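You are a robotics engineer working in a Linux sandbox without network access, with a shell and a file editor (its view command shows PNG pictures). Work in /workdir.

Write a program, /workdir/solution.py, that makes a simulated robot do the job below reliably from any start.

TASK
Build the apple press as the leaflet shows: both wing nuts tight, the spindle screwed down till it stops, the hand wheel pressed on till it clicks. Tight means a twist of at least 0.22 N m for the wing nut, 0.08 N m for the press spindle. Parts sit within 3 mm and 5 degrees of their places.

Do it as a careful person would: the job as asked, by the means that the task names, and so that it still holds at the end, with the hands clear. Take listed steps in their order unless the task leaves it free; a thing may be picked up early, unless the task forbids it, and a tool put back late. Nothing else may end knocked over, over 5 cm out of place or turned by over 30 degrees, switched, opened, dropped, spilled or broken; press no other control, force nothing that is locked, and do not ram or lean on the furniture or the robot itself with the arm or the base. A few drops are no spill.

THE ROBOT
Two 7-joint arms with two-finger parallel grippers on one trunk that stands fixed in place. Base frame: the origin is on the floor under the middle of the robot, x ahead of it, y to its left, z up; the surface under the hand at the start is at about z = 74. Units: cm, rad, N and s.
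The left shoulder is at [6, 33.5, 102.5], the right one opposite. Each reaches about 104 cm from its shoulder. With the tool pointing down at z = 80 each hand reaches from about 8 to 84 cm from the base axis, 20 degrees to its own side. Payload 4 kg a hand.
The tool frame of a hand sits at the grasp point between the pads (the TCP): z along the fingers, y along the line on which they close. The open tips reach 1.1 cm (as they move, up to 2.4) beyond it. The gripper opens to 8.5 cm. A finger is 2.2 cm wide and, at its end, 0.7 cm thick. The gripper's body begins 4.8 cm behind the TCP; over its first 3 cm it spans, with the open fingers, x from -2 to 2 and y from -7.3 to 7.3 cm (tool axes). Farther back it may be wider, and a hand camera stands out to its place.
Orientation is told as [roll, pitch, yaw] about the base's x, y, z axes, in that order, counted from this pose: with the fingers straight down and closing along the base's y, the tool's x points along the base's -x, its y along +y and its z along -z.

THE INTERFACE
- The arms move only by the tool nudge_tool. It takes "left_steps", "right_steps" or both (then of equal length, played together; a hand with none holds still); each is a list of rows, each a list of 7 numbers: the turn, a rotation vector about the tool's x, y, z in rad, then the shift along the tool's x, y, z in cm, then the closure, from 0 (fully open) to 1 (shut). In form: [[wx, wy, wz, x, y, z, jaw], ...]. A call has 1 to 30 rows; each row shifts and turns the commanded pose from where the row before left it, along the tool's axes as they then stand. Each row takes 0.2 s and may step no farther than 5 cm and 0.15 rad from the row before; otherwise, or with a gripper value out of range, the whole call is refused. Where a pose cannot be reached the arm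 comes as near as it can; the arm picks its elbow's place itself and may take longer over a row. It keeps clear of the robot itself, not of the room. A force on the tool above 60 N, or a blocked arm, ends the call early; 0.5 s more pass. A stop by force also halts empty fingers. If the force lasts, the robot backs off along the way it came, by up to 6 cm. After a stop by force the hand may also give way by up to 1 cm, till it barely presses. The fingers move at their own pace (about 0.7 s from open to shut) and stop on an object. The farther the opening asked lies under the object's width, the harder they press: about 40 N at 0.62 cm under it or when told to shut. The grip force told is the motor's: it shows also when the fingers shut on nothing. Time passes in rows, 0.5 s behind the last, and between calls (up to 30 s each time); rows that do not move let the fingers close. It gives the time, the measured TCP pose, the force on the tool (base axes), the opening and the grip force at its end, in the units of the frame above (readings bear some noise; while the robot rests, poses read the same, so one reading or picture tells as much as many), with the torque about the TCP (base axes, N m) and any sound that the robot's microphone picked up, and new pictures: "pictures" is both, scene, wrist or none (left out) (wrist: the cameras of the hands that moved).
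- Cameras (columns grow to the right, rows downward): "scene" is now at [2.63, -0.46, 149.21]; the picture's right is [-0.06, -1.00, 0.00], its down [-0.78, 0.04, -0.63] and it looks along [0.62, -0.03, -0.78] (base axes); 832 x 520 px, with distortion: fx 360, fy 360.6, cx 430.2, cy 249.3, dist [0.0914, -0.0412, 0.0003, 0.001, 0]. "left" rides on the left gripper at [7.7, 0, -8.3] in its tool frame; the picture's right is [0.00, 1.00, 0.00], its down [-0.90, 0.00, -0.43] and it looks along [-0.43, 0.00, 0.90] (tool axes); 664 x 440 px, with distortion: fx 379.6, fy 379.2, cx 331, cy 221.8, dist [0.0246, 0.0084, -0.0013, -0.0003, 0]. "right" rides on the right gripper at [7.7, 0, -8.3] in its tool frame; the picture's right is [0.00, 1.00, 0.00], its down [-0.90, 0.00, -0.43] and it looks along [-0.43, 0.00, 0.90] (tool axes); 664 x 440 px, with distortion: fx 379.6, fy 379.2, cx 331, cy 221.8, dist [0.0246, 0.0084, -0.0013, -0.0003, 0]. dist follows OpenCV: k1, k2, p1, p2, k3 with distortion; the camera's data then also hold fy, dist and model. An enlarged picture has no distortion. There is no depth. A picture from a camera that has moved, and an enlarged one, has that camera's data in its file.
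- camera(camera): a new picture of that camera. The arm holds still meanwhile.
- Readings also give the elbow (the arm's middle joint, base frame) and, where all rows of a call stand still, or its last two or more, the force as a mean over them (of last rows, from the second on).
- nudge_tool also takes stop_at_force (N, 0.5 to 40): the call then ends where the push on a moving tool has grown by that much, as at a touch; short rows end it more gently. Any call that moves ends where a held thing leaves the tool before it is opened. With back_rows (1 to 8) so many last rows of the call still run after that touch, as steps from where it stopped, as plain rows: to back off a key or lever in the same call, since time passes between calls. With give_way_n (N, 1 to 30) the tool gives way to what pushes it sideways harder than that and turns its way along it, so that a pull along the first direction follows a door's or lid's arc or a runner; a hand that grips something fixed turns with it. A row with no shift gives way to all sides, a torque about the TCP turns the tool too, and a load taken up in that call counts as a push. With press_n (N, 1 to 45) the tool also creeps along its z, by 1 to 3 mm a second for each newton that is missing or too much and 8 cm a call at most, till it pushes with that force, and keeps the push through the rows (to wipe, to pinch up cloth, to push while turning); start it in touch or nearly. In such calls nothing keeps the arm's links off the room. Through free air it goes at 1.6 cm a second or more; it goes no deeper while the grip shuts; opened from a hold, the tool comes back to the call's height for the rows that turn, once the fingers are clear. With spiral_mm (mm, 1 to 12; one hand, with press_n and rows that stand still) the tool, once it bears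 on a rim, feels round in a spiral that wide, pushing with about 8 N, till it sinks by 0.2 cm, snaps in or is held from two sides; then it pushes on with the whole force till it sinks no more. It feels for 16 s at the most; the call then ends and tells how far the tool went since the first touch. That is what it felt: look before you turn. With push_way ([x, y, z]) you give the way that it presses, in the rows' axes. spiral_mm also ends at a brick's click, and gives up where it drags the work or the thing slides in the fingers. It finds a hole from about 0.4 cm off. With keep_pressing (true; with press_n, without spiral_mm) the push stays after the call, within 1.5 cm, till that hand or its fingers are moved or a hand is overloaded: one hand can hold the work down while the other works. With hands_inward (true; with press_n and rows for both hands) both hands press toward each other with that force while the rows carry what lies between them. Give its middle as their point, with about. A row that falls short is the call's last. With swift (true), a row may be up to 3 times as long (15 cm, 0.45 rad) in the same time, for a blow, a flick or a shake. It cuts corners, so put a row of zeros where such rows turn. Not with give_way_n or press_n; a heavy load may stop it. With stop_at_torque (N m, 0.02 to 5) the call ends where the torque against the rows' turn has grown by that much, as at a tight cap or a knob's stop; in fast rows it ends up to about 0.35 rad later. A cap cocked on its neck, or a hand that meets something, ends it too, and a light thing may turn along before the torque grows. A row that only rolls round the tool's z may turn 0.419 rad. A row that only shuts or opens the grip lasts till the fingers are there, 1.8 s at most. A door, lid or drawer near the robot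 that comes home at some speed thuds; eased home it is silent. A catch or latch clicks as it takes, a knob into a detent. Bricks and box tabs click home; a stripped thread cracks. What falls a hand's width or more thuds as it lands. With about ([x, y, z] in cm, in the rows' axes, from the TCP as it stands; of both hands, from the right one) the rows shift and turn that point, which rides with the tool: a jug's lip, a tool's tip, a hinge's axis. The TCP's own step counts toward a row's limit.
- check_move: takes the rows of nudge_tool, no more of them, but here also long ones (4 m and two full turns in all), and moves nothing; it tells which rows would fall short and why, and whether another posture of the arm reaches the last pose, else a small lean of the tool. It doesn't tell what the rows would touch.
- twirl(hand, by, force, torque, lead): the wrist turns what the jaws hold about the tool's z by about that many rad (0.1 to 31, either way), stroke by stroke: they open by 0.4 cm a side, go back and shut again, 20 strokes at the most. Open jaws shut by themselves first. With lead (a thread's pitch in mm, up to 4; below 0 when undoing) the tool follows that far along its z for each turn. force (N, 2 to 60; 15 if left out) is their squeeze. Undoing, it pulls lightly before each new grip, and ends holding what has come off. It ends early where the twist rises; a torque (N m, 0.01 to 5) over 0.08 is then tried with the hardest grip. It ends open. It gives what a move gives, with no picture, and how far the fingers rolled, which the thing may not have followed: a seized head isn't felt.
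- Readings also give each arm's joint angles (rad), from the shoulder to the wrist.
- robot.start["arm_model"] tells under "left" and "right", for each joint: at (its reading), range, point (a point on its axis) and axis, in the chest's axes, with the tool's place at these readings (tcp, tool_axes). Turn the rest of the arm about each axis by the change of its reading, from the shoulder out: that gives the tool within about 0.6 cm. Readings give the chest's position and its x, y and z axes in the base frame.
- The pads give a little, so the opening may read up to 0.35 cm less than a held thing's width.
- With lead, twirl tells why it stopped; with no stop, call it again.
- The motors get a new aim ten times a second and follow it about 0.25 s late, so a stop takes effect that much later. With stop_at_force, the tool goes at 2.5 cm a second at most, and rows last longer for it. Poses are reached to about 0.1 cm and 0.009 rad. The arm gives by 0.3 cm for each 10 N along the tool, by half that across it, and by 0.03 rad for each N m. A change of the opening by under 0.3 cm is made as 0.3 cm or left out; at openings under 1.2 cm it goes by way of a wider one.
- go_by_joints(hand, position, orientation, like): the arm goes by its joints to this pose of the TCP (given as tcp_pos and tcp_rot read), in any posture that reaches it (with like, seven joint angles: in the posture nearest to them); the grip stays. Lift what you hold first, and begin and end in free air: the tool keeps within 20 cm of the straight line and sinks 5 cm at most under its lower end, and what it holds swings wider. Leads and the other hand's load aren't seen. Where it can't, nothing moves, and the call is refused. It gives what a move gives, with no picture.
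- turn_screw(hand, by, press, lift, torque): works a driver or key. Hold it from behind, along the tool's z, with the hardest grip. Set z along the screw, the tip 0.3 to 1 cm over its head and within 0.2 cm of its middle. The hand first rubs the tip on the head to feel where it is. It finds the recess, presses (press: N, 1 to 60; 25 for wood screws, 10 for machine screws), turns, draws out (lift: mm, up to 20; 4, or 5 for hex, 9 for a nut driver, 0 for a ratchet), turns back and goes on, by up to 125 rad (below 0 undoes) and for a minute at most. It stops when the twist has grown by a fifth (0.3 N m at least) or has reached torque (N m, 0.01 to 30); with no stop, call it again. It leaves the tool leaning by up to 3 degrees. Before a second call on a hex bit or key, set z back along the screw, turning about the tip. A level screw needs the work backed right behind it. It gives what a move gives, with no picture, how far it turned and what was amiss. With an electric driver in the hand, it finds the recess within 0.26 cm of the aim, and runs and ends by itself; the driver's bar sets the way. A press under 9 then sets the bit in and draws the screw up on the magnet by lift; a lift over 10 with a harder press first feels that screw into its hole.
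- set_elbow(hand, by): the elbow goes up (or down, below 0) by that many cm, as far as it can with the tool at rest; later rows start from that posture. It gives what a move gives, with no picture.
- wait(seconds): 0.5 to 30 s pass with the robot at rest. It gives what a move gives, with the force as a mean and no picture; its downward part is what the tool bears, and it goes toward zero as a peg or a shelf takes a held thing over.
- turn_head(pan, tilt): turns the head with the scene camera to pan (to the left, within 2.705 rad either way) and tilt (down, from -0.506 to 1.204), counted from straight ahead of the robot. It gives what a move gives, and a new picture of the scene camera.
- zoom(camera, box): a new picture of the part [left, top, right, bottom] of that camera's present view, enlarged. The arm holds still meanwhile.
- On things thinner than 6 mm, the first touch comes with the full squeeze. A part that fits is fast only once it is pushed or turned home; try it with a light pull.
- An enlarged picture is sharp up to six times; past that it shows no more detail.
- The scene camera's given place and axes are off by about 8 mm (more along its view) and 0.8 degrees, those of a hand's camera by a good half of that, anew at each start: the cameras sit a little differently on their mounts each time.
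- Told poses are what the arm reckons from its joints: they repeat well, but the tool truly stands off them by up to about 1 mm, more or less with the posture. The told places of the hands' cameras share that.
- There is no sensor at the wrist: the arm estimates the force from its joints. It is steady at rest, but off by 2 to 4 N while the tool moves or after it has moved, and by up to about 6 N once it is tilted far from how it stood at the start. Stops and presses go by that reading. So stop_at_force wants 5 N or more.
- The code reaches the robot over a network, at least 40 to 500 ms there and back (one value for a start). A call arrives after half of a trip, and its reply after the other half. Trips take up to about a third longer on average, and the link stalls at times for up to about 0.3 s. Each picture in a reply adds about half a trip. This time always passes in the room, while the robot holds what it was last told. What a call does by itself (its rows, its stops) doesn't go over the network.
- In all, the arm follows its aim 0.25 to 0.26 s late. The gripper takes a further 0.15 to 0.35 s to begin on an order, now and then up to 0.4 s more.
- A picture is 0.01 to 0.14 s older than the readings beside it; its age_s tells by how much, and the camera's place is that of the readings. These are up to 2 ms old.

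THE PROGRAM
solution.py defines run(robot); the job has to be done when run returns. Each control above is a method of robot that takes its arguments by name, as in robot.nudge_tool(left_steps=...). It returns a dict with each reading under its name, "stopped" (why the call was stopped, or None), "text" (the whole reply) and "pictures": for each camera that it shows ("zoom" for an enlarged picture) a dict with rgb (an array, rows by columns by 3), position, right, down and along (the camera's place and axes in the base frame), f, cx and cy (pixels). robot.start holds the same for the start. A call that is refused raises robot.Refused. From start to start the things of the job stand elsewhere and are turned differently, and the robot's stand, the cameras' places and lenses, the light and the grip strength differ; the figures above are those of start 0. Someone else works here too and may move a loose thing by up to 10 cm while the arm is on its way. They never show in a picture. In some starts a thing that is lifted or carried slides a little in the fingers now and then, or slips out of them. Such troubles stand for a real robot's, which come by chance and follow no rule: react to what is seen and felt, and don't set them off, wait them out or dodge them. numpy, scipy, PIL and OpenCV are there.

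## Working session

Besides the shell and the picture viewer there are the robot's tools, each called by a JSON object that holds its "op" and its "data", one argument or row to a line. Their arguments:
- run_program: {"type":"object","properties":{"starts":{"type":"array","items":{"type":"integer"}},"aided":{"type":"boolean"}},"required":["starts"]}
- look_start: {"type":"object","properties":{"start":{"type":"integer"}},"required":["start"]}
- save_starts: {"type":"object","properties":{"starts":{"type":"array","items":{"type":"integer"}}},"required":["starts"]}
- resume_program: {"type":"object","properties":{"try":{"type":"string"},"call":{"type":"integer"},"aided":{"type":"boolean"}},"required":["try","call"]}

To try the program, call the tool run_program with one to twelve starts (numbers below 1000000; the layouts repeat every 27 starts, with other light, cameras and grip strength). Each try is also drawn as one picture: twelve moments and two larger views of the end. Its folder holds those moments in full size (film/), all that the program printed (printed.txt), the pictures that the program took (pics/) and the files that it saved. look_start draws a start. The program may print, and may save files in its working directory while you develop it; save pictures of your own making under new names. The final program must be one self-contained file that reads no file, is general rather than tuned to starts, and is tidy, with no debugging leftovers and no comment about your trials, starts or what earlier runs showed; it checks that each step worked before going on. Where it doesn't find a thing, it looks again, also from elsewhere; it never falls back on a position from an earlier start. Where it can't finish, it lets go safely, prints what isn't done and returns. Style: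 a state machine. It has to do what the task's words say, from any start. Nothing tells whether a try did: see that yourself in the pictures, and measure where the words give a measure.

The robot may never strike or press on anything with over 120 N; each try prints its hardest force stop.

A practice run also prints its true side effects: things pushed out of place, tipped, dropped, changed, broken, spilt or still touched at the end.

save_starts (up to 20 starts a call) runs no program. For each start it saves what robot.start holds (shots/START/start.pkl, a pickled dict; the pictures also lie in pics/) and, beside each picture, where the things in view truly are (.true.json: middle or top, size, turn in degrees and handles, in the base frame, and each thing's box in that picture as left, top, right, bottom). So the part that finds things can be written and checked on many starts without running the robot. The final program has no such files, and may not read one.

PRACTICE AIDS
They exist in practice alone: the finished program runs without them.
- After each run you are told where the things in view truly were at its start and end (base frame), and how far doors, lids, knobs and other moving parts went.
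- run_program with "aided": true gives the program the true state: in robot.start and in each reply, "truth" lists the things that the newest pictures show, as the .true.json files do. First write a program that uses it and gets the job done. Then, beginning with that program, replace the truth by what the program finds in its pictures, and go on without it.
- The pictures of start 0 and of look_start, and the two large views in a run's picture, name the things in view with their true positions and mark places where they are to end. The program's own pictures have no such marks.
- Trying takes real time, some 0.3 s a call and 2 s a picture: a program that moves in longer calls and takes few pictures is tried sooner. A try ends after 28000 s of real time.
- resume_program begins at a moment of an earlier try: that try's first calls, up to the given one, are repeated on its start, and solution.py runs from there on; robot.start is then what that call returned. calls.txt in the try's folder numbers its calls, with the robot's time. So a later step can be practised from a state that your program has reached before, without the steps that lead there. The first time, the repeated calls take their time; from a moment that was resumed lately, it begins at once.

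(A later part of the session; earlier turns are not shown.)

```bash
cd /workdir; cat src/40_arm.py src/50_hand.py src/60_parts.py
```

```text
# ------------------------------------------------------------------------- hands and arms

FULL_GAP = 8.5
PAD = 1.1
CAMERA = frame(np.array([[0, 1, 0], [-0.9027, 0, -0.4302], [-0.4302, 0, 0.9027]]).T, (7.7, 0, -8.3))
PICTURE = np.array([664, 440])


def tip(gap):
    """How far the finger tips reach beyond the TCP at an opening."""
    return sqrt(5.75 ** 2 - (3.7 - (FULL_GAP - gap) / 2) ** 2) - 3.3


@lru_cache(maxsize=None)
def hand_solids(gap):
    """The fingers, their links and the body of a gripper, in the tool's frame."""
    side, end = gap / 2, tip(gap)
    inner, outer = (side + 0.75, end - 4.55), (side + 2.6, end - 5.2)
    elbow = (5.6 + 0.085 * gap, -6.8 - 0.26 * gap)
    fingers = [box((-PAD, PAD), (side, side + 0.74), (end - 3.75, end)),
               box((-0.75, 0.75), (side + 0.7, side + 1.44), (end - 4.3, end - 0.7))]
    links = [bar((1.27, -8.2), inner, 3.9, 1.2), bar(inner, outer, 2.0, 1.2), bar(outer, elbow, 2.7, 1.3)]
    body = [box((-1.9, 1.9), (-2.4, 2.4), (-7.0, -5.0)), box((-1.9, 1.9), (-4.3, 4.3), (-10.2, -7.0)),
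            box((-5.4, -3.0), (-1.5, 1.5), (-12.5, -8.4))]
    return both_sides(fingers), both_sides(links) + body


@lru_cache(maxsize=None)
def hand_balls(gap):
    """Balls that cover a hand and its wrist, each grown by the room it should be given."""
    fingers, links = hand_solids(gap)
    wrist = np.array([*[(0, 0, -z, 4.5) for z in (12.5, 14.0)], *[(0, 0, -z, 5.2) for z in (16.5, 19, 22, 25, 28)],
                      (0, 0, -31, 7.5), (8.2, 0, -10, 2.7), (5.5, 0, -11, 2.7), *[(6, y, -17, 3.2) for y in (-3, 0, 3)]])
    return [(np.vstack([solid.surface(0.56) for solid in fingers]), 0.0),
            (np.vstack([solid.surface(1.0) for solid in links]), 0.2), (wrist[:, :3], wrist[:, 3])]


def finger_strips(inner, outer, root, end):
    """The pale strips on the sides of the fingers, which the hand's own camera sees."""
    edges, pale, dark = [], [], []
    for side in (-1, 1):
        def lengthwise(y, x=PAD):
            return stroke((x, side * y, root + 0.1), (x, side * y, end - 0.6), 0.1)

        edges += [lengthwise(inner), lengthwise(outer)]
        edges += [stroke((PAD, side * (inner + 0.08), z), (PAD, side * (outer - 0.08), z), 0.04) for z in (root, end)]
        pale += [lengthwise(inner + 0.1), lengthwise(outer - 0.1)]
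        dark += [lengthwise(inner - 0.08)]
    return Shape([], edges, marks=[('light', 3.0, np.vstack(pale)), ('light', -3.0, np.vstack(dark))])


STRIPS = {FULL_GAP: finger_strips(4.47, 4.99, -2.52, 0.93),
          FULL_GAP / 2: finger_strips(2.335, 2.855, -1.38, 2.07),
          0.0: finger_strips(0.06, 0.575, -1.20, 2.25)}


def calibrate_camera(sightings, tool):
    """The correction of a hand camera's pose that puts the fingers where its pictures show them."""
    camera = sightings[0][0].pose
    in_camera = inverse(camera) @ tool
    sightings = [(view, Shape([], [moved(shape.edges, in_camera)],
                              marks=[(tint, weight, apply(in_camera, points)) for tint, weight, points in shape.marks]))
                 for view, shape in sightings]
    axes = camera[:3, :3].T
    shifts, turns = np.c_[axes, 0 * axes], np.c_[0 * axes, axes]
    pose = camera
    for freedoms, counts, blur in ((shifts * [[1.5], [1.5], [2.4]], (15, 10, 10), 0.06),
                                   (np.r_[shifts * [[0.12], [0.24], [0.3]], turns[2:] * 0.03], (4, 4, 4, 4), 0.02)):
        pose = displace(pose, next(scan(sightings, pose, freedoms, counts, blur, tinted=True)) @ freedoms)
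    match = fit(sightings, pose, np.r_[shifts * 0.4, turns * 0.01], (0.1, 0.07, 0.05, 0.04, 0.03, 0.03))
    return inverse(match.pose) @ camera, match.support


def zyz(matrices, flip):
    """Angles about z, y and z that make up rotations; flip picks the other of the two answers."""
    first = np.arctan2(flip * matrices[:, 1, 2], flip * matrices[:, 0, 2])
    last = np.arctan2(flip * matrices[:, 2, 1], -flip * matrices[:, 2, 0])
    return first, flip * np.arccos(np.clip(matrices[:, 2, 2], -1, 1)), last


class Limb:
    """The geometry of an arm: a ball joint at the shoulder, an elbow and a ball joint at the wrist."""
    UPPER, FORE, HAND = 42.08, 31.43, 30.95
    LONGEST = 72.4
    SWIVELS = np.array([0.0, -0.4, 0.4, 0.8])

    def __init__(self, side, start):
        joints = np.array(start['arm_model'][side]['point'])
        self.sign = 1 if side == 'left' else -1
        self.shoulder = apply(frame(np.array(start['chest axes']).T, start['chest position']),
                              (*joints[0, :2], joints[1, 2]))

    def wrist(self, pose):
        return pose[..., :3, 3] - self.HAND * pose[..., :3, 2]

    def postures(self, poses):
        """The easiest joint angles for each pose, and their strain, which is endless out of reach."""
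        count = len(self.SWIVELS)
        poses = np.repeat(np.reshape(poses, (-1, 4, 4)), count, 0)
        swivel = np.tile(self.SWIVELS, len(poses) // count)[:, None]
        wrist = self.wrist(poses)
        length = np.linalg.norm(wrist - self.shoulder, axis=1)
        span, out = np.clip(length, 15, 73.4)[:, None], unit(wrist - self.shoulder)
        up = unit(Z - out * out[:, 2:])
        bulge = up * np.cos(swivel) - self.sign * np.cross(out, up) * np.sin(swivel)
        near = (self.UPPER ** 2 + span ** 2 - self.FORE ** 2) / (2 * span)
        upper = unit(out * near + bulge * np.sqrt(self.UPPER ** 2 - near ** 2))
        fore, hinge = unit(out * span - upper * self.UPPER), np.cross(bulge, out)
        shoulder, elbow = (np.stack([np.cross(hinge, bone), hinge, bone], -1) for bone in (upper, fore))
        q1, q2, q3 = zyz(shoulder, np.where(shoulder[:, 2, 0] < 0, 1, -1))
        q4 = np.arccos(np.clip((upper * fore).sum(1), -1, 1))
        hand = elbow.transpose(0, 2, 1) @ poses[:, :3, :3] * [-1, -1, 1]
        q5, q6, q7 = zyz(hand, np.where(hand[:, 0, 2] > -0.25, 1, -1))
        joints = np.c_[-q1 * self.sign, q2, q3 * self.sign, q4, q5 * self.sign, q6, q7 * self.sign]

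        def over(value, easy, hard):
            return np.where(value > hard, np.inf, (np.maximum(value - easy, 0) / (hard - easy)) ** 2)

        strain = (1.5 * over(length, 66, self.LONGEST) + over(-length, -40, -28) + over(-wrist[:, 0], -32, -24)
                  + over(np.abs(q5), 1.3, 2.4) + over(np.abs(q6), 1.7, 1.97) + 2 * over(np.abs(q7), 1.6, 2.8)
                  + over(-np.abs(q6), -0.6, -0.2) + 0.3 * (swivel[:, 0] - 0.1) ** 2).reshape(-1, count)
        best = np.arange(len(strain)), strain.argmin(1)
        return joints.reshape(-1, count, 7)[best], strain[best]

    def strain(self, poses):
        return self.postures(poses)[1]

    def room(self, pose, gap, obstacles, enough=2.0):
        """The room round the hand and round the forearm, wherever the elbow is likely to be."""
        for points, radii in hand_balls(round(min(max(gap, 0), FULL_GAP), 1)):
            enough = obstacles.room(apply(pose, points), radii, enough)
        wrist = self.wrist(pose)
        return obstacles.room(wrist + np.outer((6, 12, 18), unit(self.shoulder + 15 * Z - wrist)), (7, 8, 9), enough)

    def polar(self, pose):
        """A pose as the wrist's bearing, range and height, and the hand's lean and roll from there."""
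        offset = self.wrist(pose) - self.shoulder
        bearing = atan2(offset[1], offset[0])
        hand = turn(-Z * bearing) @ pose
        lean = unit(np.cross(-Z, hand[:3, 2])) * acos(np.clip(-hand[2, 2], -1, 1))
        return np.array([bearing, hypot(*offset[:2]), offset[2], *lean[:2], yaw_of(turn(-lean) @ hand)])

    def from_polar(self, values):
        bearing, extent, height, *lean, roll = values
        hand = turn(Z * bearing) @ turn((*lean, 0)) @ turn(Z * (roll + pi)) @ DOWN
        return shift(self.shoulder + extent * heading(bearing) + height * Z + self.HAND * hand[:3, 2]) @ hand

    def raised(self, pose, height):
        """The pose lifted, and drawn in as far as the arm's length asks."""
        values = self.polar(pose)
        values[2] += height
        values[1] = min(values[1], sqrt(max((self.LONGEST - 1) ** 2 - values[2] ** 2, 900)))
        return self.from_polar(values)

    def arc(self, a, b):
        """Poses after a, up to b, on a way that keeps the joints within their ranges."""
        start, end = self.polar(a), self.polar(b)
        poses = [self.from_polar(values) for values in np.linspace(start, end, 9)]
        count = ceil(8 * max(max(distance(*pair) / 4.0, angle(*pair) / 0.13) for pair in zip(poses, poses[1:])))
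        return [self.from_polar(values) for values in np.linspace(start, end, max(count, 1) + 1)[1:]]


class Hand(Limb):
    """One arm of the robot: its readings, its moves and its camera."""

    def __init__(self, robot, side):
        super().__init__(side, robot.start)
        self.robot, self.side = robot, side
        self.correction, self.mount, self.ground = np.eye(4), CAMERA, None
        self.opening = FULL_GAP
        self.load, self.in_hand, self.held_gap = None, np.eye(4), 0.0
        self.read(robot.start)
        self.aim, self.settled = self.pose, 1

    def read(self, reply):
        def value(name):
            return np.array(reply[f'{self.side}_{name}'], float)

        self.pose = frame(Rotation.from_euler('xyz', value('tcp_rot')).as_matrix(), value('tcp_pos')) @ DOWN
        self.gap, self.squeeze = float(value('finger_gap')), float(value('grip_force'))
        self.force, self.torque, self.joints = value('contact_force'), value('torque'), value('joint angles')
        self.text = reply['text']
        if self.load:
            self.load.pose = self.pose @ self.in_hand

    def rows(self, poses):
        steps = [inverse(a) @ b for a, b in zip([self.aim, *poses], poses)]
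        return [[*turn_between(np.eye(4), step).tolist(), *step[:3, 3].tolist(), 1 - self.opening / FULL_GAP]
                for step in steps]

    def follow(self, poses, **options):
        """Moves through the poses, one to a row. Tells whether it got to the end."""
        for end in range((len(poses) - 1) % 30 + 1, len(poses) + 1, 30):
            part = poses[max(end - 30, 0):end]
            reply = self.robot.nudge_tool(**{f'{self.side}_steps': self.rows(part)}, **options)
            self.read(reply)
            lost = bool(reply['stopped']) or distance(self.pose, part[-1]) > 1.2 or angle(self.pose, part[-1]) > 0.08
            self.settled = 1 if lost or 'press_n' in options else min(self.settled + 1, 4)
            self.aim = blend(part[-1], self.pose, 0 if options and self.settled > 1 else 1 / self.settled)
            if lost:
                return False
        return True

    def slide(self, pose, step=2.0, **options):
        return self.follow(line(self.aim, pose, step, min(0.12, step / 10)), **options)

    def roll(self, by, step, **options):
        """Turns about the tool's z; forward is the way that tightens."""
        count = max(1, ceil(abs(by) / step))
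        return self.follow([self.aim @ turn(Z * by * k / count) for k in range(1, count + 1)], **options)

    def wound(self):
        """How far the last joint is turned forward from its middle."""
        return self.sign * self.joints[6]

    def twist(self):
        """The torque against tightening, read at rest."""
        self.follow([self.aim] * 2)
        return self.torque[2]

    def swing(self, pose):
        """Goes by the joints, to end in an easy posture."""
        joints = self.postures(pose)[0][0]
        orientation = Rotation.from_matrix((pose @ DOWN)[:3, :3]).as_euler('xyz')
        try:
            self.read(self.robot.go_by_joints(hand=self.side, position=pose[:3, 3].tolist(),
                                              orientation=orientation.tolist(), like=joints.tolist()))
        except self.robot.Refused:
            return False
        self.aim, self.settled = self.pose, 1
        return distance(self.pose, pose) < 1.0

    def open_to(self, gap):
        self.opening = float(np.clip(gap, 0, FULL_GAP))
        self.follow([self.aim] * 2)

    def holds(self):
        """Tells whether the load is still between the fingers."""
        return bool(self.load) and self.gap > self.held_gap - 0.2

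    def solids(self):
        fingers, links = hand_solids(round(min(max(self.gap - 0.3, 0), FULL_GAP), 1))
        return [solid.moved(self.pose) for solid in fingers + links]

    def photograph(self, points=None):
        """A picture of the hand's camera, enlarged so that it just holds the points, if there are any."""
        if points is not None:
            local = apply(inverse(self.pose @ self.mount), points)
            pixels = np.clip(PICTURE / 2 + 380 * local[:, :2] / np.maximum(local[:, 2:], 1), 0, PICTURE)
            half = PICTURE / 2 * max(1 / 6, ((np.ptp(pixels, axis=0) + 8) / PICTURE).max())
            if half[0] < 0.42 * PICTURE[0]:
                middle = np.clip((pixels.min(0) + pixels.max(0)) / 2, half, PICTURE - half)
                window = np.rint([*(middle - half), *(middle + half)]).astype(int).tolist()
                return self.robot.zoom(camera=self.side, box=window)['pictures']['zoom']
        return self.robot.camera(camera=self.side)['pictures'][self.side]

    def view(self, points=None):
        return View(self.photograph(points), self.correction, self.solids(), self.ground)

    def calibrate(self):
        """Finds how the camera really sits on the hand, from the fingers at three openings."""
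        self.mount, sightings = CAMERA, []
        for gap, strips in reversed(STRIPS.items()):
            self.open_to(gap)
            corners = list(itertools.product((-0.4, 2.8), (-gap / 2 - 2, gap / 2 + 2), (tip(gap) - 4, tip(gap) + 1)))
            sightings.append((View(self.photograph(apply(self.pose, corners)), np.eye(4)), strips))
        self.correction, support = calibrate_camera(sightings, self.pose)
        self.mount = inverse(self.pose) @ sightings[0][0].pose @ self.correction
        return support > 0.45

    def looking(self, eye, target, roll=0.0):
        """The pose that puts the camera at eye, looking at target, on the hand's far side but for roll."""
        along = unit(np.subtract(target, eye))
        right = unit(np.cross(along, heading(roll) + Z * 0.01))
        return frame(np.c_[right, np.cross(along, right), along], eye) @ inverse(self.mount)

    def parking(self):
        return self.looking((46, self.sign * 52, TABLE + 48), (46, self.sign * 52, TABLE), self.sign * 0.3)


# ------------------------------------------------------------------------------- the parts

Grip = namedtuple('Grip', 'tool width spare cost rough drop')
Rest = namedtuple('Rest', 'pose yaws marks')
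Kind = namedtuple('Kind', 'name count shape twins grips rests score support')
LEANS = (0, 8, 15, 22, 28, 34, 40, 46, 52)
LIFT = 2.5


def pinches(contact, closing, depth, width, spare, leans=LEANS, up=Z, cost=0.0, rough=False, drop=0.0):
    """Grips that close along an axis, leaning about it, with the pads' low corner depth under the contact.

    They open by spare more than the width. Rough grips serve only to move a part to a better place.
    Grips with a drop let go that far above the seat, where the fingers would not fit lower down.
    """
    grips, side = [], np.cross(closing, up)
    for lean in map(radians, leans):
        back, across = up * cos(lean) + side * sin(lean), side * cos(lean) - up * sin(lean)
        inset = min(PAD, depth / (abs(sin(lean)) + cos(lean)))
        overlap = (depth - inset * abs(sin(lean))) / cos(lean)
        origin = contact + back * (tip(width) - overlap) - np.sign(lean) * across * (PAD - inset)
        for way in (np.array(closing, float), -np.array(closing, float)):
            tool = frame(np.c_[np.cross(back, way), way, -back], origin)
            grips.append(Grip(tool, width, spare, cost, rough, drop))
    return grips


def either_way(leans):
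    return sorted({*leans, *(-lean for lean in leans)})


def spins(count):
    return np.array([turn(Z * 2 * pi * k / count) for k in range(count)])


def fan(count, period=2 * pi):
    return np.arange(count) * period / count


def resting(yaws=(0.0,), height=0.0, tilt=(0.0, 0.0, 0.0)):
    return Rest(shift(Z * (TABLE + height)) @ turn(tilt), yaws, None)


def fallen(shape, tint, yaws, tilt, levels=(0.0,)):
    """Rests of a tilted shape on several levels, with spots on it and beside it as seen from above."""
    pose = turn(tilt)
    solids, skin = shape.placed(pose), apply(pose, shape.skin)
    top = skin[~hidden(solids, skin, SKY)]
    beside = grown(top, 0.7)
    beside = beside[~hidden(solids, grown(beside, 0.3) - 20 * Z, SKY).reshape(4, -1).any(0)]
    inner = top[hidden(solids, grown(top, 0.2) - 20 * Z, SKY).reshape(4, -1).all(0)]
    marks = [(tint, weight, apply(inverse(pose), spots[::ceil(len(spots) / 30)]))
             for weight, spots in ((1.0, inner if len(inner) > 5 else top), (-1.0, beside))]
    return [Rest(shift(Z * (TABLE + level - skin[:, 2].min())) @ pose, yaws, marks) for level in levels]


def pan_grips():
    return [grip for way in map(heading, np.radians(range(30, 331, 15)))
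            for grip in pinches(7.79 * way + 2.1 * Z, way, 0.68, 0.43, 0.8, either_way(LEANS))]


def stave_grips():
    leans = (0, 4, 8, 12, 15, 18, 22, 28, 34, 40, 46, 52, 58)
    lying = [-lean for lean in range(22, 71, 6)]
    return (pinches((0, 0, 8.0), X, 1.1, 0.9, 1.0, leans)
            + pinches((0, 0.35, 8.35), X, 0.65, 0.9, 0.7, leans, cost=0.4)
            + pinches((0, 0, 8.0), Y, 1.0, 2.6, 1.0, cost=0.4)
            + pinches((0, 0, 8.55), Y, 0.45, 2.6, 0.8, cost=1.5, drop=0.8)
            + pinches((0, 0, 8.1), Y, 0.3, 2.6, 1.0, lying, X, cost=1.0)
            + pinches((0, 0, 8.6), Y, 0.3, 2.6, 0.8, lying, X, cost=3.0, drop=0.8)
            + pinches((0, -0.5, 8.0), X, 0.8, 0.9, 1.0, lying, -Y, cost=1.0)
            + [grip for z in (2.0, 4.5, 7.0) for closing, up, depth, width in ((Y, X, 0.3, 2.6), (X, -Y, 0.3, 0.9))
               for grip in pinches((0, 0, z), closing, depth, width, 1.0, either_way(LEANS), up, 1.0, True)])


def nut_grips():
    leans = range(-72, 73, 4)
    slants = [unit((side * 0.77, 0, -0.63)) for side in (-1, 1)]
    aslant = [pinches((-0.68 * way[0], 0, 1.05), way, 0.58, 3.3, 0.9, leans, Y, 1, True) for way in slants]
    lengthwise = [pinches((x, 0, 1.11), Z, 0.58, 2.22, 0.9, leans, Y, 2, True) for x in (-0.9, 0.9)]
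    return sum(aslant + lengthwise, pinches((0, 0, 1.65), X, 0.58, 4.0, 1.0, leans, Y))


KNURL_MIDDLE, KNURL_WIDTH, DROOP = Z * (NECK + COLLAR) / 2, 2 * KNURL, 0.13


def spindle_grips():
    """The knurl is round, so the fingers may also come at it from the side."""
    leans, up = either_way(LEANS + (58, 64)), apply(turn(X * DROOP), Y)
    grips = pinches((0, 0, 4.2), X, 0.85, 1.18, 1.0, leans, up, 1, True)
    for cant, depth in ((0, 1.05), (0.21, 0.68), (-0.21, 0.68), (0.42, 0.35), (-0.42, 0.35)):
        closing, canted = apply(turn(Z * cant), (X, up))
        grips += pinches(KNURL_MIDDLE, closing, depth, KNURL_WIDTH, 1.0, leans, canted, 4 * abs(cant), abs(cant) > 0.3)
    return grips


def cup_grips():
    return pinches((0, 0, 2.9), X, 1.2, 4.8, 1.4) + pinches((0, 0, 1.2), X, 1.0, 4.6, 1.4, up=-Z, rough=True)


LEVELS = (0.0, 2.2, DECK, DECK + GRATE)
UPRIGHT, ROUND = [resting()], fan(32)
END_FOR_END = turn(X * pi, (0, 0, STAVE_LENGTH / 2))
STAVE_RESTS = [*fallen(STAVE, 'wood', fan(32, pi), -Y * pi / 2, LEVELS), *fallen(STAVE, 'wood', fan(32, pi), -X * pi / 2, LEVELS),
               *[rest for tilt in (1.25, 0.9, 0.5) for rest in fallen(STAVE, 'wood', fan(48), -Y * tilt, (0.0, DECK + 1.5))]]

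# A part begins in the first of its rests; the others are those in which it may land.
KINDS = {kind.name: kind for kind in (
    Kind('base', 1, BASE, spins(1), [], [resting(np.arange(-0.32, 0.33, 0.04))], 1.3, 0.3),
    Kind('leaflet', 1, LEAFLET, spins(1), [], [resting(np.arange(-0.51, 0.52, 0.03))], 1.1, 0.3),
    Kind('rack', 1, RACK, spins(2), [], [resting(fan(52, pi))], 0.6, 0.3),
    Kind('pan', 1, PAN, spins(1), pan_grips(), [resting(fan(60))], 1.5, 0.35),
    Kind('hoop', 1, HOOP, spins(24), pinches((5.385, 0, 1.3), X, 1.05, 1.73, 1.4, either_way(LEANS)), UPRIGHT, 1.0, 0.35),
    Kind('plate', 1, PLATE, spins(24), pinches((0, 0, 7.5), X, 1.1, 2.78, 1.4, LEANS + (58, 64)),
         UPRIGHT + fallen(PLATE, 'wood', fan(48), X * 1.96), 0.9, 0.35),
    Kind('stand', 1, STAND, spins(1), [], UPRIGHT, 1.0, 0.3),
    Kind('beam', 1, BEAM, spins(2), pinches((0, 0, 1.1), X, 0.85, 3.4, 1.4), [resting(fan(62, pi))], 0.7, 0.35),
    Kind('wheel', 1, WHEEL, spins(24), pinches((0, 0, 0.8), X, 0.62, 5.7, 1.2), UPRIGHT, 0.85, 0.35),
    Kind('spindle', 1, SPINDLE, spins(24), spindle_grips(), [resting(fan(62), 0.56, X * (pi / 2 - DROOP))], 1.0, 0.3),
    Kind('cup', 1, CUP, spins(24), cup_grips(),
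         UPRIGHT + fallen(CUP, 'pale', ROUND, X * 1.5) + fallen(CUP, 'pale', (0.0,), X * pi), 0.5, 0.35),
    Kind('nut', 2, NUT, spins(2), nut_grips(),
         [resting(ROUND, BOSS, X * pi / 2), *fallen(NUT, 'brass', fan(16, pi), 0 * X)], 0.5, 0.3),
    Kind('stave', 10, STAVE, np.r_[spins(2), END_FOR_END @ spins(2)], stave_grips(), STAVE_RESTS, 0.6, 0.3))}


def twins_at(kind, pose):
    """The turns that leave a part as it looks, with the same side up."""
    return kind.twins[np.linalg.norm((pose @ kind.twins - pose)[:, 2, :3], axis=1) < 0.2]


class Thing:
    """A thing on the table: where it is, what it stands in, and whether it is built in."""

    def __init__(self, kind, pose, carrier=None):
        self.kind, self.shape, self.name = kind, kind.shape, kind.name
        self.pose, self.carrier, self.rise = pose, carrier, LIFT
        self.built = self.seen = self.lost = self.reachable = False
        self.shunned = []

    def solids(self):
        return self.shape.placed(self.pose)

    def skin(self):
        return apply(self.pose, self.shape.skin)
```

```bash
cd /workdir; cat src/70_plans.py src/75_bench.py
```

```text
# ------------------------------------------------------------------------------- planning

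Goal = namedtuple('Goal', 'anchor offsets rise entry mate final', defaults=[None, False])
Plan = namedtuple('Plan', 'cost thing hand grip goal offset option')
LEAST_ROOM, GOOD_ROOM = 0.08, 0.5
STAND_OFF, BACK_OFF = 9.0, 3.0
DETOUR, SHUN = 3.0, 1.5
STROKE = 1.6


def backed(tools, length):
    return tools @ shift(-Z * length)


def lifted(poses, height):
    return shift(Z * height) @ poses


class Holds:
    """What it costs to hold a part: a row for each hand and grip, a column for each pose.

    The way gives the poses that a hand passes, from those in which it holds the part.
    The costs begin as those of the arm's posture. Tight places are added where a plan needs to know.
    """

    def __init__(self, rows, poses, obstacles, way):
        self.rows, self.obstacles = rows, obstacles
        self.ways = np.stack(way(poses @ np.array([grip.tool for _, grip in rows])[:, None]), 2)
        lean, slant = (np.arccos(np.clip(-(self.ways[:, :, 0] @ eye)[..., 2, 2], -1, 1)) for eye in (np.eye(4), CAMERA))
        self.costs = np.where(lean < 1.25, 0.4 * lean ** 2 + 1.5 * np.maximum(slant - 0.5, 0) ** 2, np.inf)
        for (hand, grip), costs, ways in zip(rows, self.costs, self.ways):
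            upright = costs < np.inf
            if upright.any():
                costs[upright] += hand.strain(ways[upright]).reshape(upright.sum(), -1).max(1) + grip.cost / 2
        self.checked = np.zeros(self.costs.shape, bool)

    def holds(self, row, column):
        """Tells whether a cost is final. If it was not, it is so afterwards."""
        if self.checked[row, column]:
            return True
        (hand, grip), room = self.rows[row], GOOD_ROOM
        for tool, gap in itertools.product(self.ways[row, column], (grip.width + grip.spare, grip.width)):
            room = hand.room(tool, gap, self.obstacles, room) if room >= LEAST_ROOM else room
        self.costs[row, column] += 2 * (1 - room / GOOD_ROOM) ** 2 if room >= LEAST_ROOM else np.inf
        self.checked[row, column] = True
        return False

    def best(self, row):
        """The least final cost of a row, and its column."""
        while self.costs[row].min() < np.inf and not self.holds(row, self.costs[row].argmin()):
            pass
        return self.costs[row].min(), self.costs[row].argmin()

    def cheapest(self):
        """The least final cost of all, with its row and column."""
        while True:
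            row, column = np.unravel_index(self.costs.argmin(), self.costs.shape)
            if self.costs[row, column] == np.inf or self.holds(row, column):
                return self.costs[row, column], row, column

    def usable(self):
        return [row for row in range(len(self.rows)) if self.best(row)[0] < np.inf]


def options(hands, kind, rough):
    return [(hand, grip) for hand in hands for grip in kind.grips if rough or not grip.rough]


def fetches(rows, poses, obstacles):
    return Holds(rows, poses, obstacles, lambda held: [held, backed(held, 1.2), backed(held, BACK_OFF), lifted(held, LIFT)])


def takes(rows, thing, obstacles):
    """The costs of taking a part where it is; grips that have failed on it cost more."""
    take = fetches(rows, thing.pose @ twins_at(thing.kind, thing.pose), obstacles)
    for costs, (hand, grip) in zip(take.costs, rows):
        costs += SHUN * sum(hand is other and angle(grip.tool, tool) < 0.15 for other, tool in thing.shunned)
    return take


def puts(rows, goal, obstacles):
    rows = [(hand, grip._replace(tool=lifted(grip.tool, grip.drop))) for hand, grip in rows]
    return Holds(rows, goal.anchor.pose @ goal.offsets, obstacles,
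                 lambda held: [held, lifted(held, goal.rise), lifted(held, goal.rise / 2), backed(held, BACK_OFF)])


def make_plan(cost, thing, take, row, goal, column):
    (hand, grip), twin = take.rows[row], twins_at(thing.kind, thing.pose)[take.best(row)[1]]
    return Plan(cost, thing, hand, grip._replace(tool=twin @ grip.tool), goal,
                goal.offsets[column] @ inverse(twin), (hand, grip.tool))


def plan_direct(hands, thing, goal, obstacles, limit=np.inf):
    """The best way to take a part straight to its goal, if there is one that costs less than limit."""
    rows = options(hands, thing.kind, rough=not goal.final)
    take, put = takes(rows, thing, obstacles), puts(rows, goal, obstacles)
    while True:
        totals = take.costs.min(1) + put.costs.min(1)
        row = totals.argmin()
        if totals[row] >= limit:
            return None
        if take.holds(row, take.costs[row].argmin()) and put.holds(row, put.costs[row].argmin()):
            return make_plan(totals[row], thing, take, row, goal, put.costs[row].argmin())


def plan_detour(hands, thing, stage, goal, now, later, limit=np.inf):
    """The best way to put a part down at one of the stage's places, from where it can later go to its goal."""
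    rough, fine = (options(hands, thing.kind, rough) for rough in (True, False))
    take, put = takes(rough, thing, now), puts(fine, goal, later)
    firsts, seconds = take.usable(), put.usable()
    if not firsts or not seconds or not len(stage.offsets):
        return None
    places = stage.anchor.pose @ stage.offsets
    twins = twins_at(thing.kind, places[0])
    leave = puts([rough[row] for row in firsts], stage, now)
    fetch = fetches([fine[row] for row in seconds], (places[:, None] @ twins).reshape(-1, 4, 4), later)
    while True:
        there = leave.costs + take.costs.min(1)[firsts, None]
        onward = (fetch.costs + put.costs.min(1)[seconds, None]).reshape(len(seconds), len(places), len(twins))
        totals = DETOUR + there.min(0) + onward.min((0, 2))
        place = totals.argmin()
        if totals[place] >= limit:
            return None
        first, (second, twin) = there[:, place].argmin(), divmod(onward[:, place].argmin(), len(twins))
        if leave.holds(first, place) and fetch.holds(second, place * len(twins) + twin):
            return make_plan(totals[place], thing, take, firsts[first], stage, place)


def plan_pointing(hands, point, gap, hover):
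    """The hand that leans least with its finger tips at a point, and its pose hovering above that."""
    for lean, hand in itertools.product(np.radians(range(35)), hands):
        out = unit((point - hand.shoulder) * (1, 1, 0))
        pose = shift(point + Z * hover) @ turn(np.cross(out, Z) * lean) @ turn(Z * (atan2(out[1], out[0]) + pi)) @ DOWN
        pose = backed(pose, tip(gap))
        if np.linalg.norm(hand.wrist(pose) - hand.shoulder) < hand.LONGEST - 0.8:
            return hand, pose
    raise Trouble('the press is out of reach')


def plan_strokes(hands, spindle, obstacles):
    """The hand that best turns the spindle by its knurl, and the tool's pose at the middle of a stroke."""
    def way(held):
        return [turn(Z * STROKE * share, spindle.pose[:3, 3]) @ held for share in (0, -0.5, 0.5, -0.25, 0.25)]

    rows = [(hand, grip) for hand in hands for grip in pinches(KNURL_MIDDLE, X, 0.9, KNURL_WIDTH, 1.0)]
    holds = Holds(rows, spindle.pose @ spins(24), obstacles, lambda held: [*way(held), backed(held, BACK_OFF)])
    cost, row, column = holds.cheapest()
    if cost == np.inf:
        raise Trouble('the spindle is out of reach')
    return rows[row][0], holds.ways[row, column, 0]


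# ------------------------------------------------------------------------------ the bench

CRUISE = TABLE + 11.0
SURVEY_HEIGHT = TABLE + 42.0
SURVEY_SPOTS = ((52, 48), (78, 48), (78, 13), (52, 13))


def spreads(shifts, turns, axes=np.eye(4)):
    """Freedoms along and about the given axes; those with no spread are left out."""
    directions = axes[:3, :3].T
    freedoms = np.r_[np.c_[directions, 0 * directions], np.c_[0 * directions, directions]] * np.c_[[*shifts, *turns]]
    return freedoms[np.r_[shifts, turns] > 0]


def pivoted(freedoms, pose, point):
    """The freedoms of a pose, with the turns made about a point in place of its origin."""
    return np.c_[freedoms[:, :3] + np.cross(freedoms[:, 3:], pose[:3, 3] - point), freedoms[:, 3:]]


class Bench:
    """What stands on the table, and the ways of the hands among it."""

    def __init__(self, robot):
        self.hands = [Hand(robot, side) for side in ('left', 'right')]
        self.things, self.decoys, self.hull, self.pose = [], [], None, np.eye(4)

    def named(self, name):
        return [thing for thing in self.things if thing.name == name]

    def solids(self, but=None):
        return [solid for thing in self.things if not but or but not in (thing, thing.carrier)
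                for solid in thing.solids()]

    def obstacles(self, but=None):
        return Obstacles(self.solids(but))

    # moving

    def clearance(self, hand, poses, ends, obstacles):
        """The least share that the poses have of the room they should have, which shrinks near the ends."""
        least, gap = 1.0, max(hand.gap, hand.opening)
        if hand.strain(poses).max() == np.inf:
            return -1.0
        for pose in poses:
            wanted = min(1.5, 0.1 + 0.2 * min(distance(pose, end) for end in ends))
            room = hand.room(pose, gap, obstacles, wanted)
            if hand.load:
                room = obstacles.room(apply(pose @ hand.in_hand, hand.load.shape.skin), 0.0, room)
            least = min(least, room / wanted)
            if least < 0:
                break
        return least

    def exits(self, hand, pose, sidesteps, ends, obstacles):
        """Ways from a pose up to where the hand can travel: their clearances, lengths and corners."""
        found = []
        for first, extra in itertools.product([pose, backed(pose, 7), *[shift(step) @ pose for step in sidesteps]], (0, 5, 10, 16)):
            low = first[2, 3] - 3.0
            if hand.load:
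                low = min(low, apply(first @ hand.in_hand, hand.load.shape.skin)[:, 2].min())
            rise = max(0.0, CRUISE - low) + extra
            corners = [pose] + [first] * (first is not pose) + [hand.raised(first, rise)] * bool(rise)
            poses = [step for a, b in zip(corners, corners[1:]) for step in line(a, b, 1.0)]
            clear = self.clearance(hand, poses, ends, obstacles) if poses else 1.0
            if clear > 0:
                found.append((clear, len(poses), corners))
        return found

    def route(self, hand, target):
        """Stretches of poses that lead clear of everything to the target, or None."""
        obstacles, ends = self.obstacles(hand.load), (hand.aim, target)
        if distance(*ends) < 12 and self.clearance(hand, line(*ends, 1.0), ends, obstacles) >= 0.7:
            return [line(*ends, 2.0)]
        best, stretches = 0.0, None
        for sidesteps in ([], [length * heading(angle) + 0.3 * Z for length in (2, 5) for angle in fan(8)]):
            pairs = itertools.product(*[self.exits(hand, end, sidesteps, ends, obstacles) for end in ends])
            for (clear_up, _, up), (clear_down, _, down) in sorted(pairs, key=lambda pair: pair[0][1] + pair[1][1]):
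                if min(clear_up, clear_down) <= best + 0.1 * bool(stretches):
                    continue
                across = hand.arc(up[-1], down[-1])
                halves = [blend(a, b, 0.5) for a, b in zip([up[-1], *across], across)]
                clear = min(clear_up, clear_down, self.clearance(hand, across + halves, ends, obstacles))
                if clear > best:
                    best, stretches = clear, [*[line(a, b, 2.0) for a, b in zip(up, up[1:])], across,
                                              *[line(a, b, 2.0) for a, b in zip(down[::-1], down[-2::-1])]]
            if best > 0.5:
                break
        return stretches

    def vantage(self, hand, tool):
        """A pose with room round it, from which the hand's camera sees what lies in the grasp at tool."""
        obstacles = self.obstacles()
        poses = [lifted(backed(tool, back), up) for back, up in ((STAND_OFF, 0), (6, 3), (3, 5), (14, 0), (6, 0), (3, 2), (3, 0))]
        poses = [pose for pose in poses if hand.strain(pose)[0] < np.inf]
        return max(poses, key=lambda pose: hand.room(pose, hand.opening, obstacles, 0.8), default=backed(tool, BACK_OFF))

    def go(self, hand, target):
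        stretches = self.route(hand, target)
        if stretches is None:
            raise Trouble(f'the {hand.side} hand has no free way')
        for poses in stretches:
            if not hand.follow(poses):
                raise Trouble(f'the {hand.side} hand was stopped on its way')

    def park(self, hand):
        if distance(hand.aim, hand.parking()) > 3:
            self.go(hand, hand.parking())

    def send(self, hand, target):
        """Moves one hand, once the other is out of its way."""
        self.park(self.hands[hand is self.hands[0]])
        self.go(hand, target)

    # looking

    def overlook(self, hand, spots, height=SURVEY_HEIGHT):
        """Pictures from above the spots, or from as near to that as the hand can get."""
        views = []
        hand.opening = FULL_GAP
        for x, y in spots:
            for back, up in itertools.product((0, 8, 16, 24), (0, 6)):
                eye = np.array([x, y, height + up]) - back * unit((x - hand.shoulder[0], y - hand.shoulder[1], 0))
                pose = hand.looking(eye, (x, y, TABLE))
                if hand.strain(pose)[0] < np.inf and hand.room(pose, FULL_GAP, self.obstacles()) >= 2 and self.route(hand, pose):
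                    self.send(hand, pose)
                    views.append(hand.view())
                    break
        return views

    def survey(self, stray):
        """Pictures of the whole table, from places that stray this far from the usual ones."""
        views = []
        for hand in self.hands:
            own = self.overlook(hand, [(x - stray, hand.sign * (y + stray)) for x, y in SURVEY_SPOTS])
            if own and hand.ground is None:
                hand.ground = np.median([view.ground for view in own], 0)
            views += own
        return views

    def find(self, chart, kind, but=None):
        """The pose at which the chart best shows a thing of a kind, away from the things that are known.

        A thing that was known before may have fallen, and lie on others or lean on them.
        """
        rests, sightings = kind.rests if but else kind.rests[:1], [(view, kind.shape) for view in chart.views]
        if but and len(rests) < 4:
            rests = [rest._replace(pose=lifted(rest.pose, level)) for rest in rests for level in LEVELS]
        freedoms = spreads((0.3, 0.3, 0.3), (0.08, 0.08, 0.1)) if but else spreads((0.3, 0.3, 0), (0, 0, 0.1))
        obstacles = Obstacles(self.solids(but), TABLE - 0.2)
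        taken = self.decoys + [other.pose for other in self.named(kind.name) if other is not but]

        def possible(pose, slack):
            return (-slack < obstacles.room(apply(pose, kind.shape.skin), 0.0) < slack + 0.3
                    and all(distance(pose, other) > 1.2 for other in taken))

        found = [entry for rest in rests for entry in chart.search(kind.shape, rest, 5)]
        found = [(score, pose) for score, pose in found if score > kind.score * (0.5 if but else 1) and possible(pose, 0.8)]
        best, least = None, 1.0
        for score, pose in sorted(found, key=lambda entry: -entry[0])[:12 if but else 4]:
            match = fit(sightings, pose, freedoms, (0.4, 0.25, 0.15, 0.1), self.near(pose, but))
            merit = match.support + 0.7 * score / kind.score
            if merit > least and possible(match.pose, 0.25):
                best, least = match.pose, merit
        return best

    def refind(self, chart, thing):
        """Brings a lost thing up to date, if the chart shows it where it was or somewhere else."""
        turns = fan(4, pi) if thing.built and thing.name == 'nut' else (0.0,)
        matches = [self.match(chart.views, thing, spreads((0.3, 0.3, 0.05), (0, 0, 0.08)), thing.pose @ turn(Z * by)) for by in turns]
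        match = max(matches, key=lambda match: match.support)
        stayed = match.support > 0.55 and match.count > 40 and all(distance(match.pose, decoy) > 1.2 for decoy in self.decoys)
        pose = match.pose if stayed else self.find(chart, thing.kind, thing)
        if pose is not None:
            self.relocate(thing, pose @ inverse(thing.pose))
            thing.lost = False
            if not stayed:
                thing.carrier, thing.rise = None, LIFT
                thing.built = thing.seen = thing.reachable = False

    def near(self, pose, but):
        return [solid for other in self.things if other is not but and distance(other.pose, pose) < 30
                for solid in other.solids()]

    def match(self, views, thing, freedoms, pose=None):
        """How well, and where, the views show a thing near the pose that it is thought to have."""
        pose = thing.pose if pose is None else pose
        return locate([(view, thing.shape) for view in views], pose, freedoms, self.near(pose, thing))

    def confirm(self, views, thing, freedoms, turns=(0.0,)):
        """The pose of a thing that the views have to show, turned by one of the turns."""
        matches = [self.match(views, thing, freedoms, thing.pose @ turn(Z * by)) for by in turns]
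        best = max(matches, key=lambda match: match.support)
        if best.support < thing.kind.support:
            raise Trouble(f'the {thing.name} is not seen where it should be', thing)
        thing.seen = True
        return best.pose

    def relocate(self, carrier, change):
        """Notes that a thing has moved, with all that stands in it."""
        for thing in self.things:
            if carrier in (thing, thing.carrier):
                thing.pose = change @ thing.pose

    def free_places(self, thing, rest):
        """Poses within the known part of the table where a part would lie well clear of the others."""
        obstacles, places = Obstacles(self.solids(thing), floor=0.0), []
        spots = [(x, y) for x in np.arange(44.0, 93, 4) for y in np.arange(-52.0, 53, 4)
                 if cv2.pointPolygonTest(self.hull, (x, y), True) > 3]
        for spot in sorted(spots, key=lambda spot: hypot(spot[0] - 52, (abs(spot[1]) - 15) / 2)):
            poses = [flat(*spot, 0, yaw) @ rest.pose for yaw in fan(12)]
            places += [pose for pose in poses if obstacles.room(apply(pose, thing.shape.skin), 0.0) >= 1.8]
            if len(places) > 240:
                break
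        return np.reshape(places, (-1, 4, 4))
```

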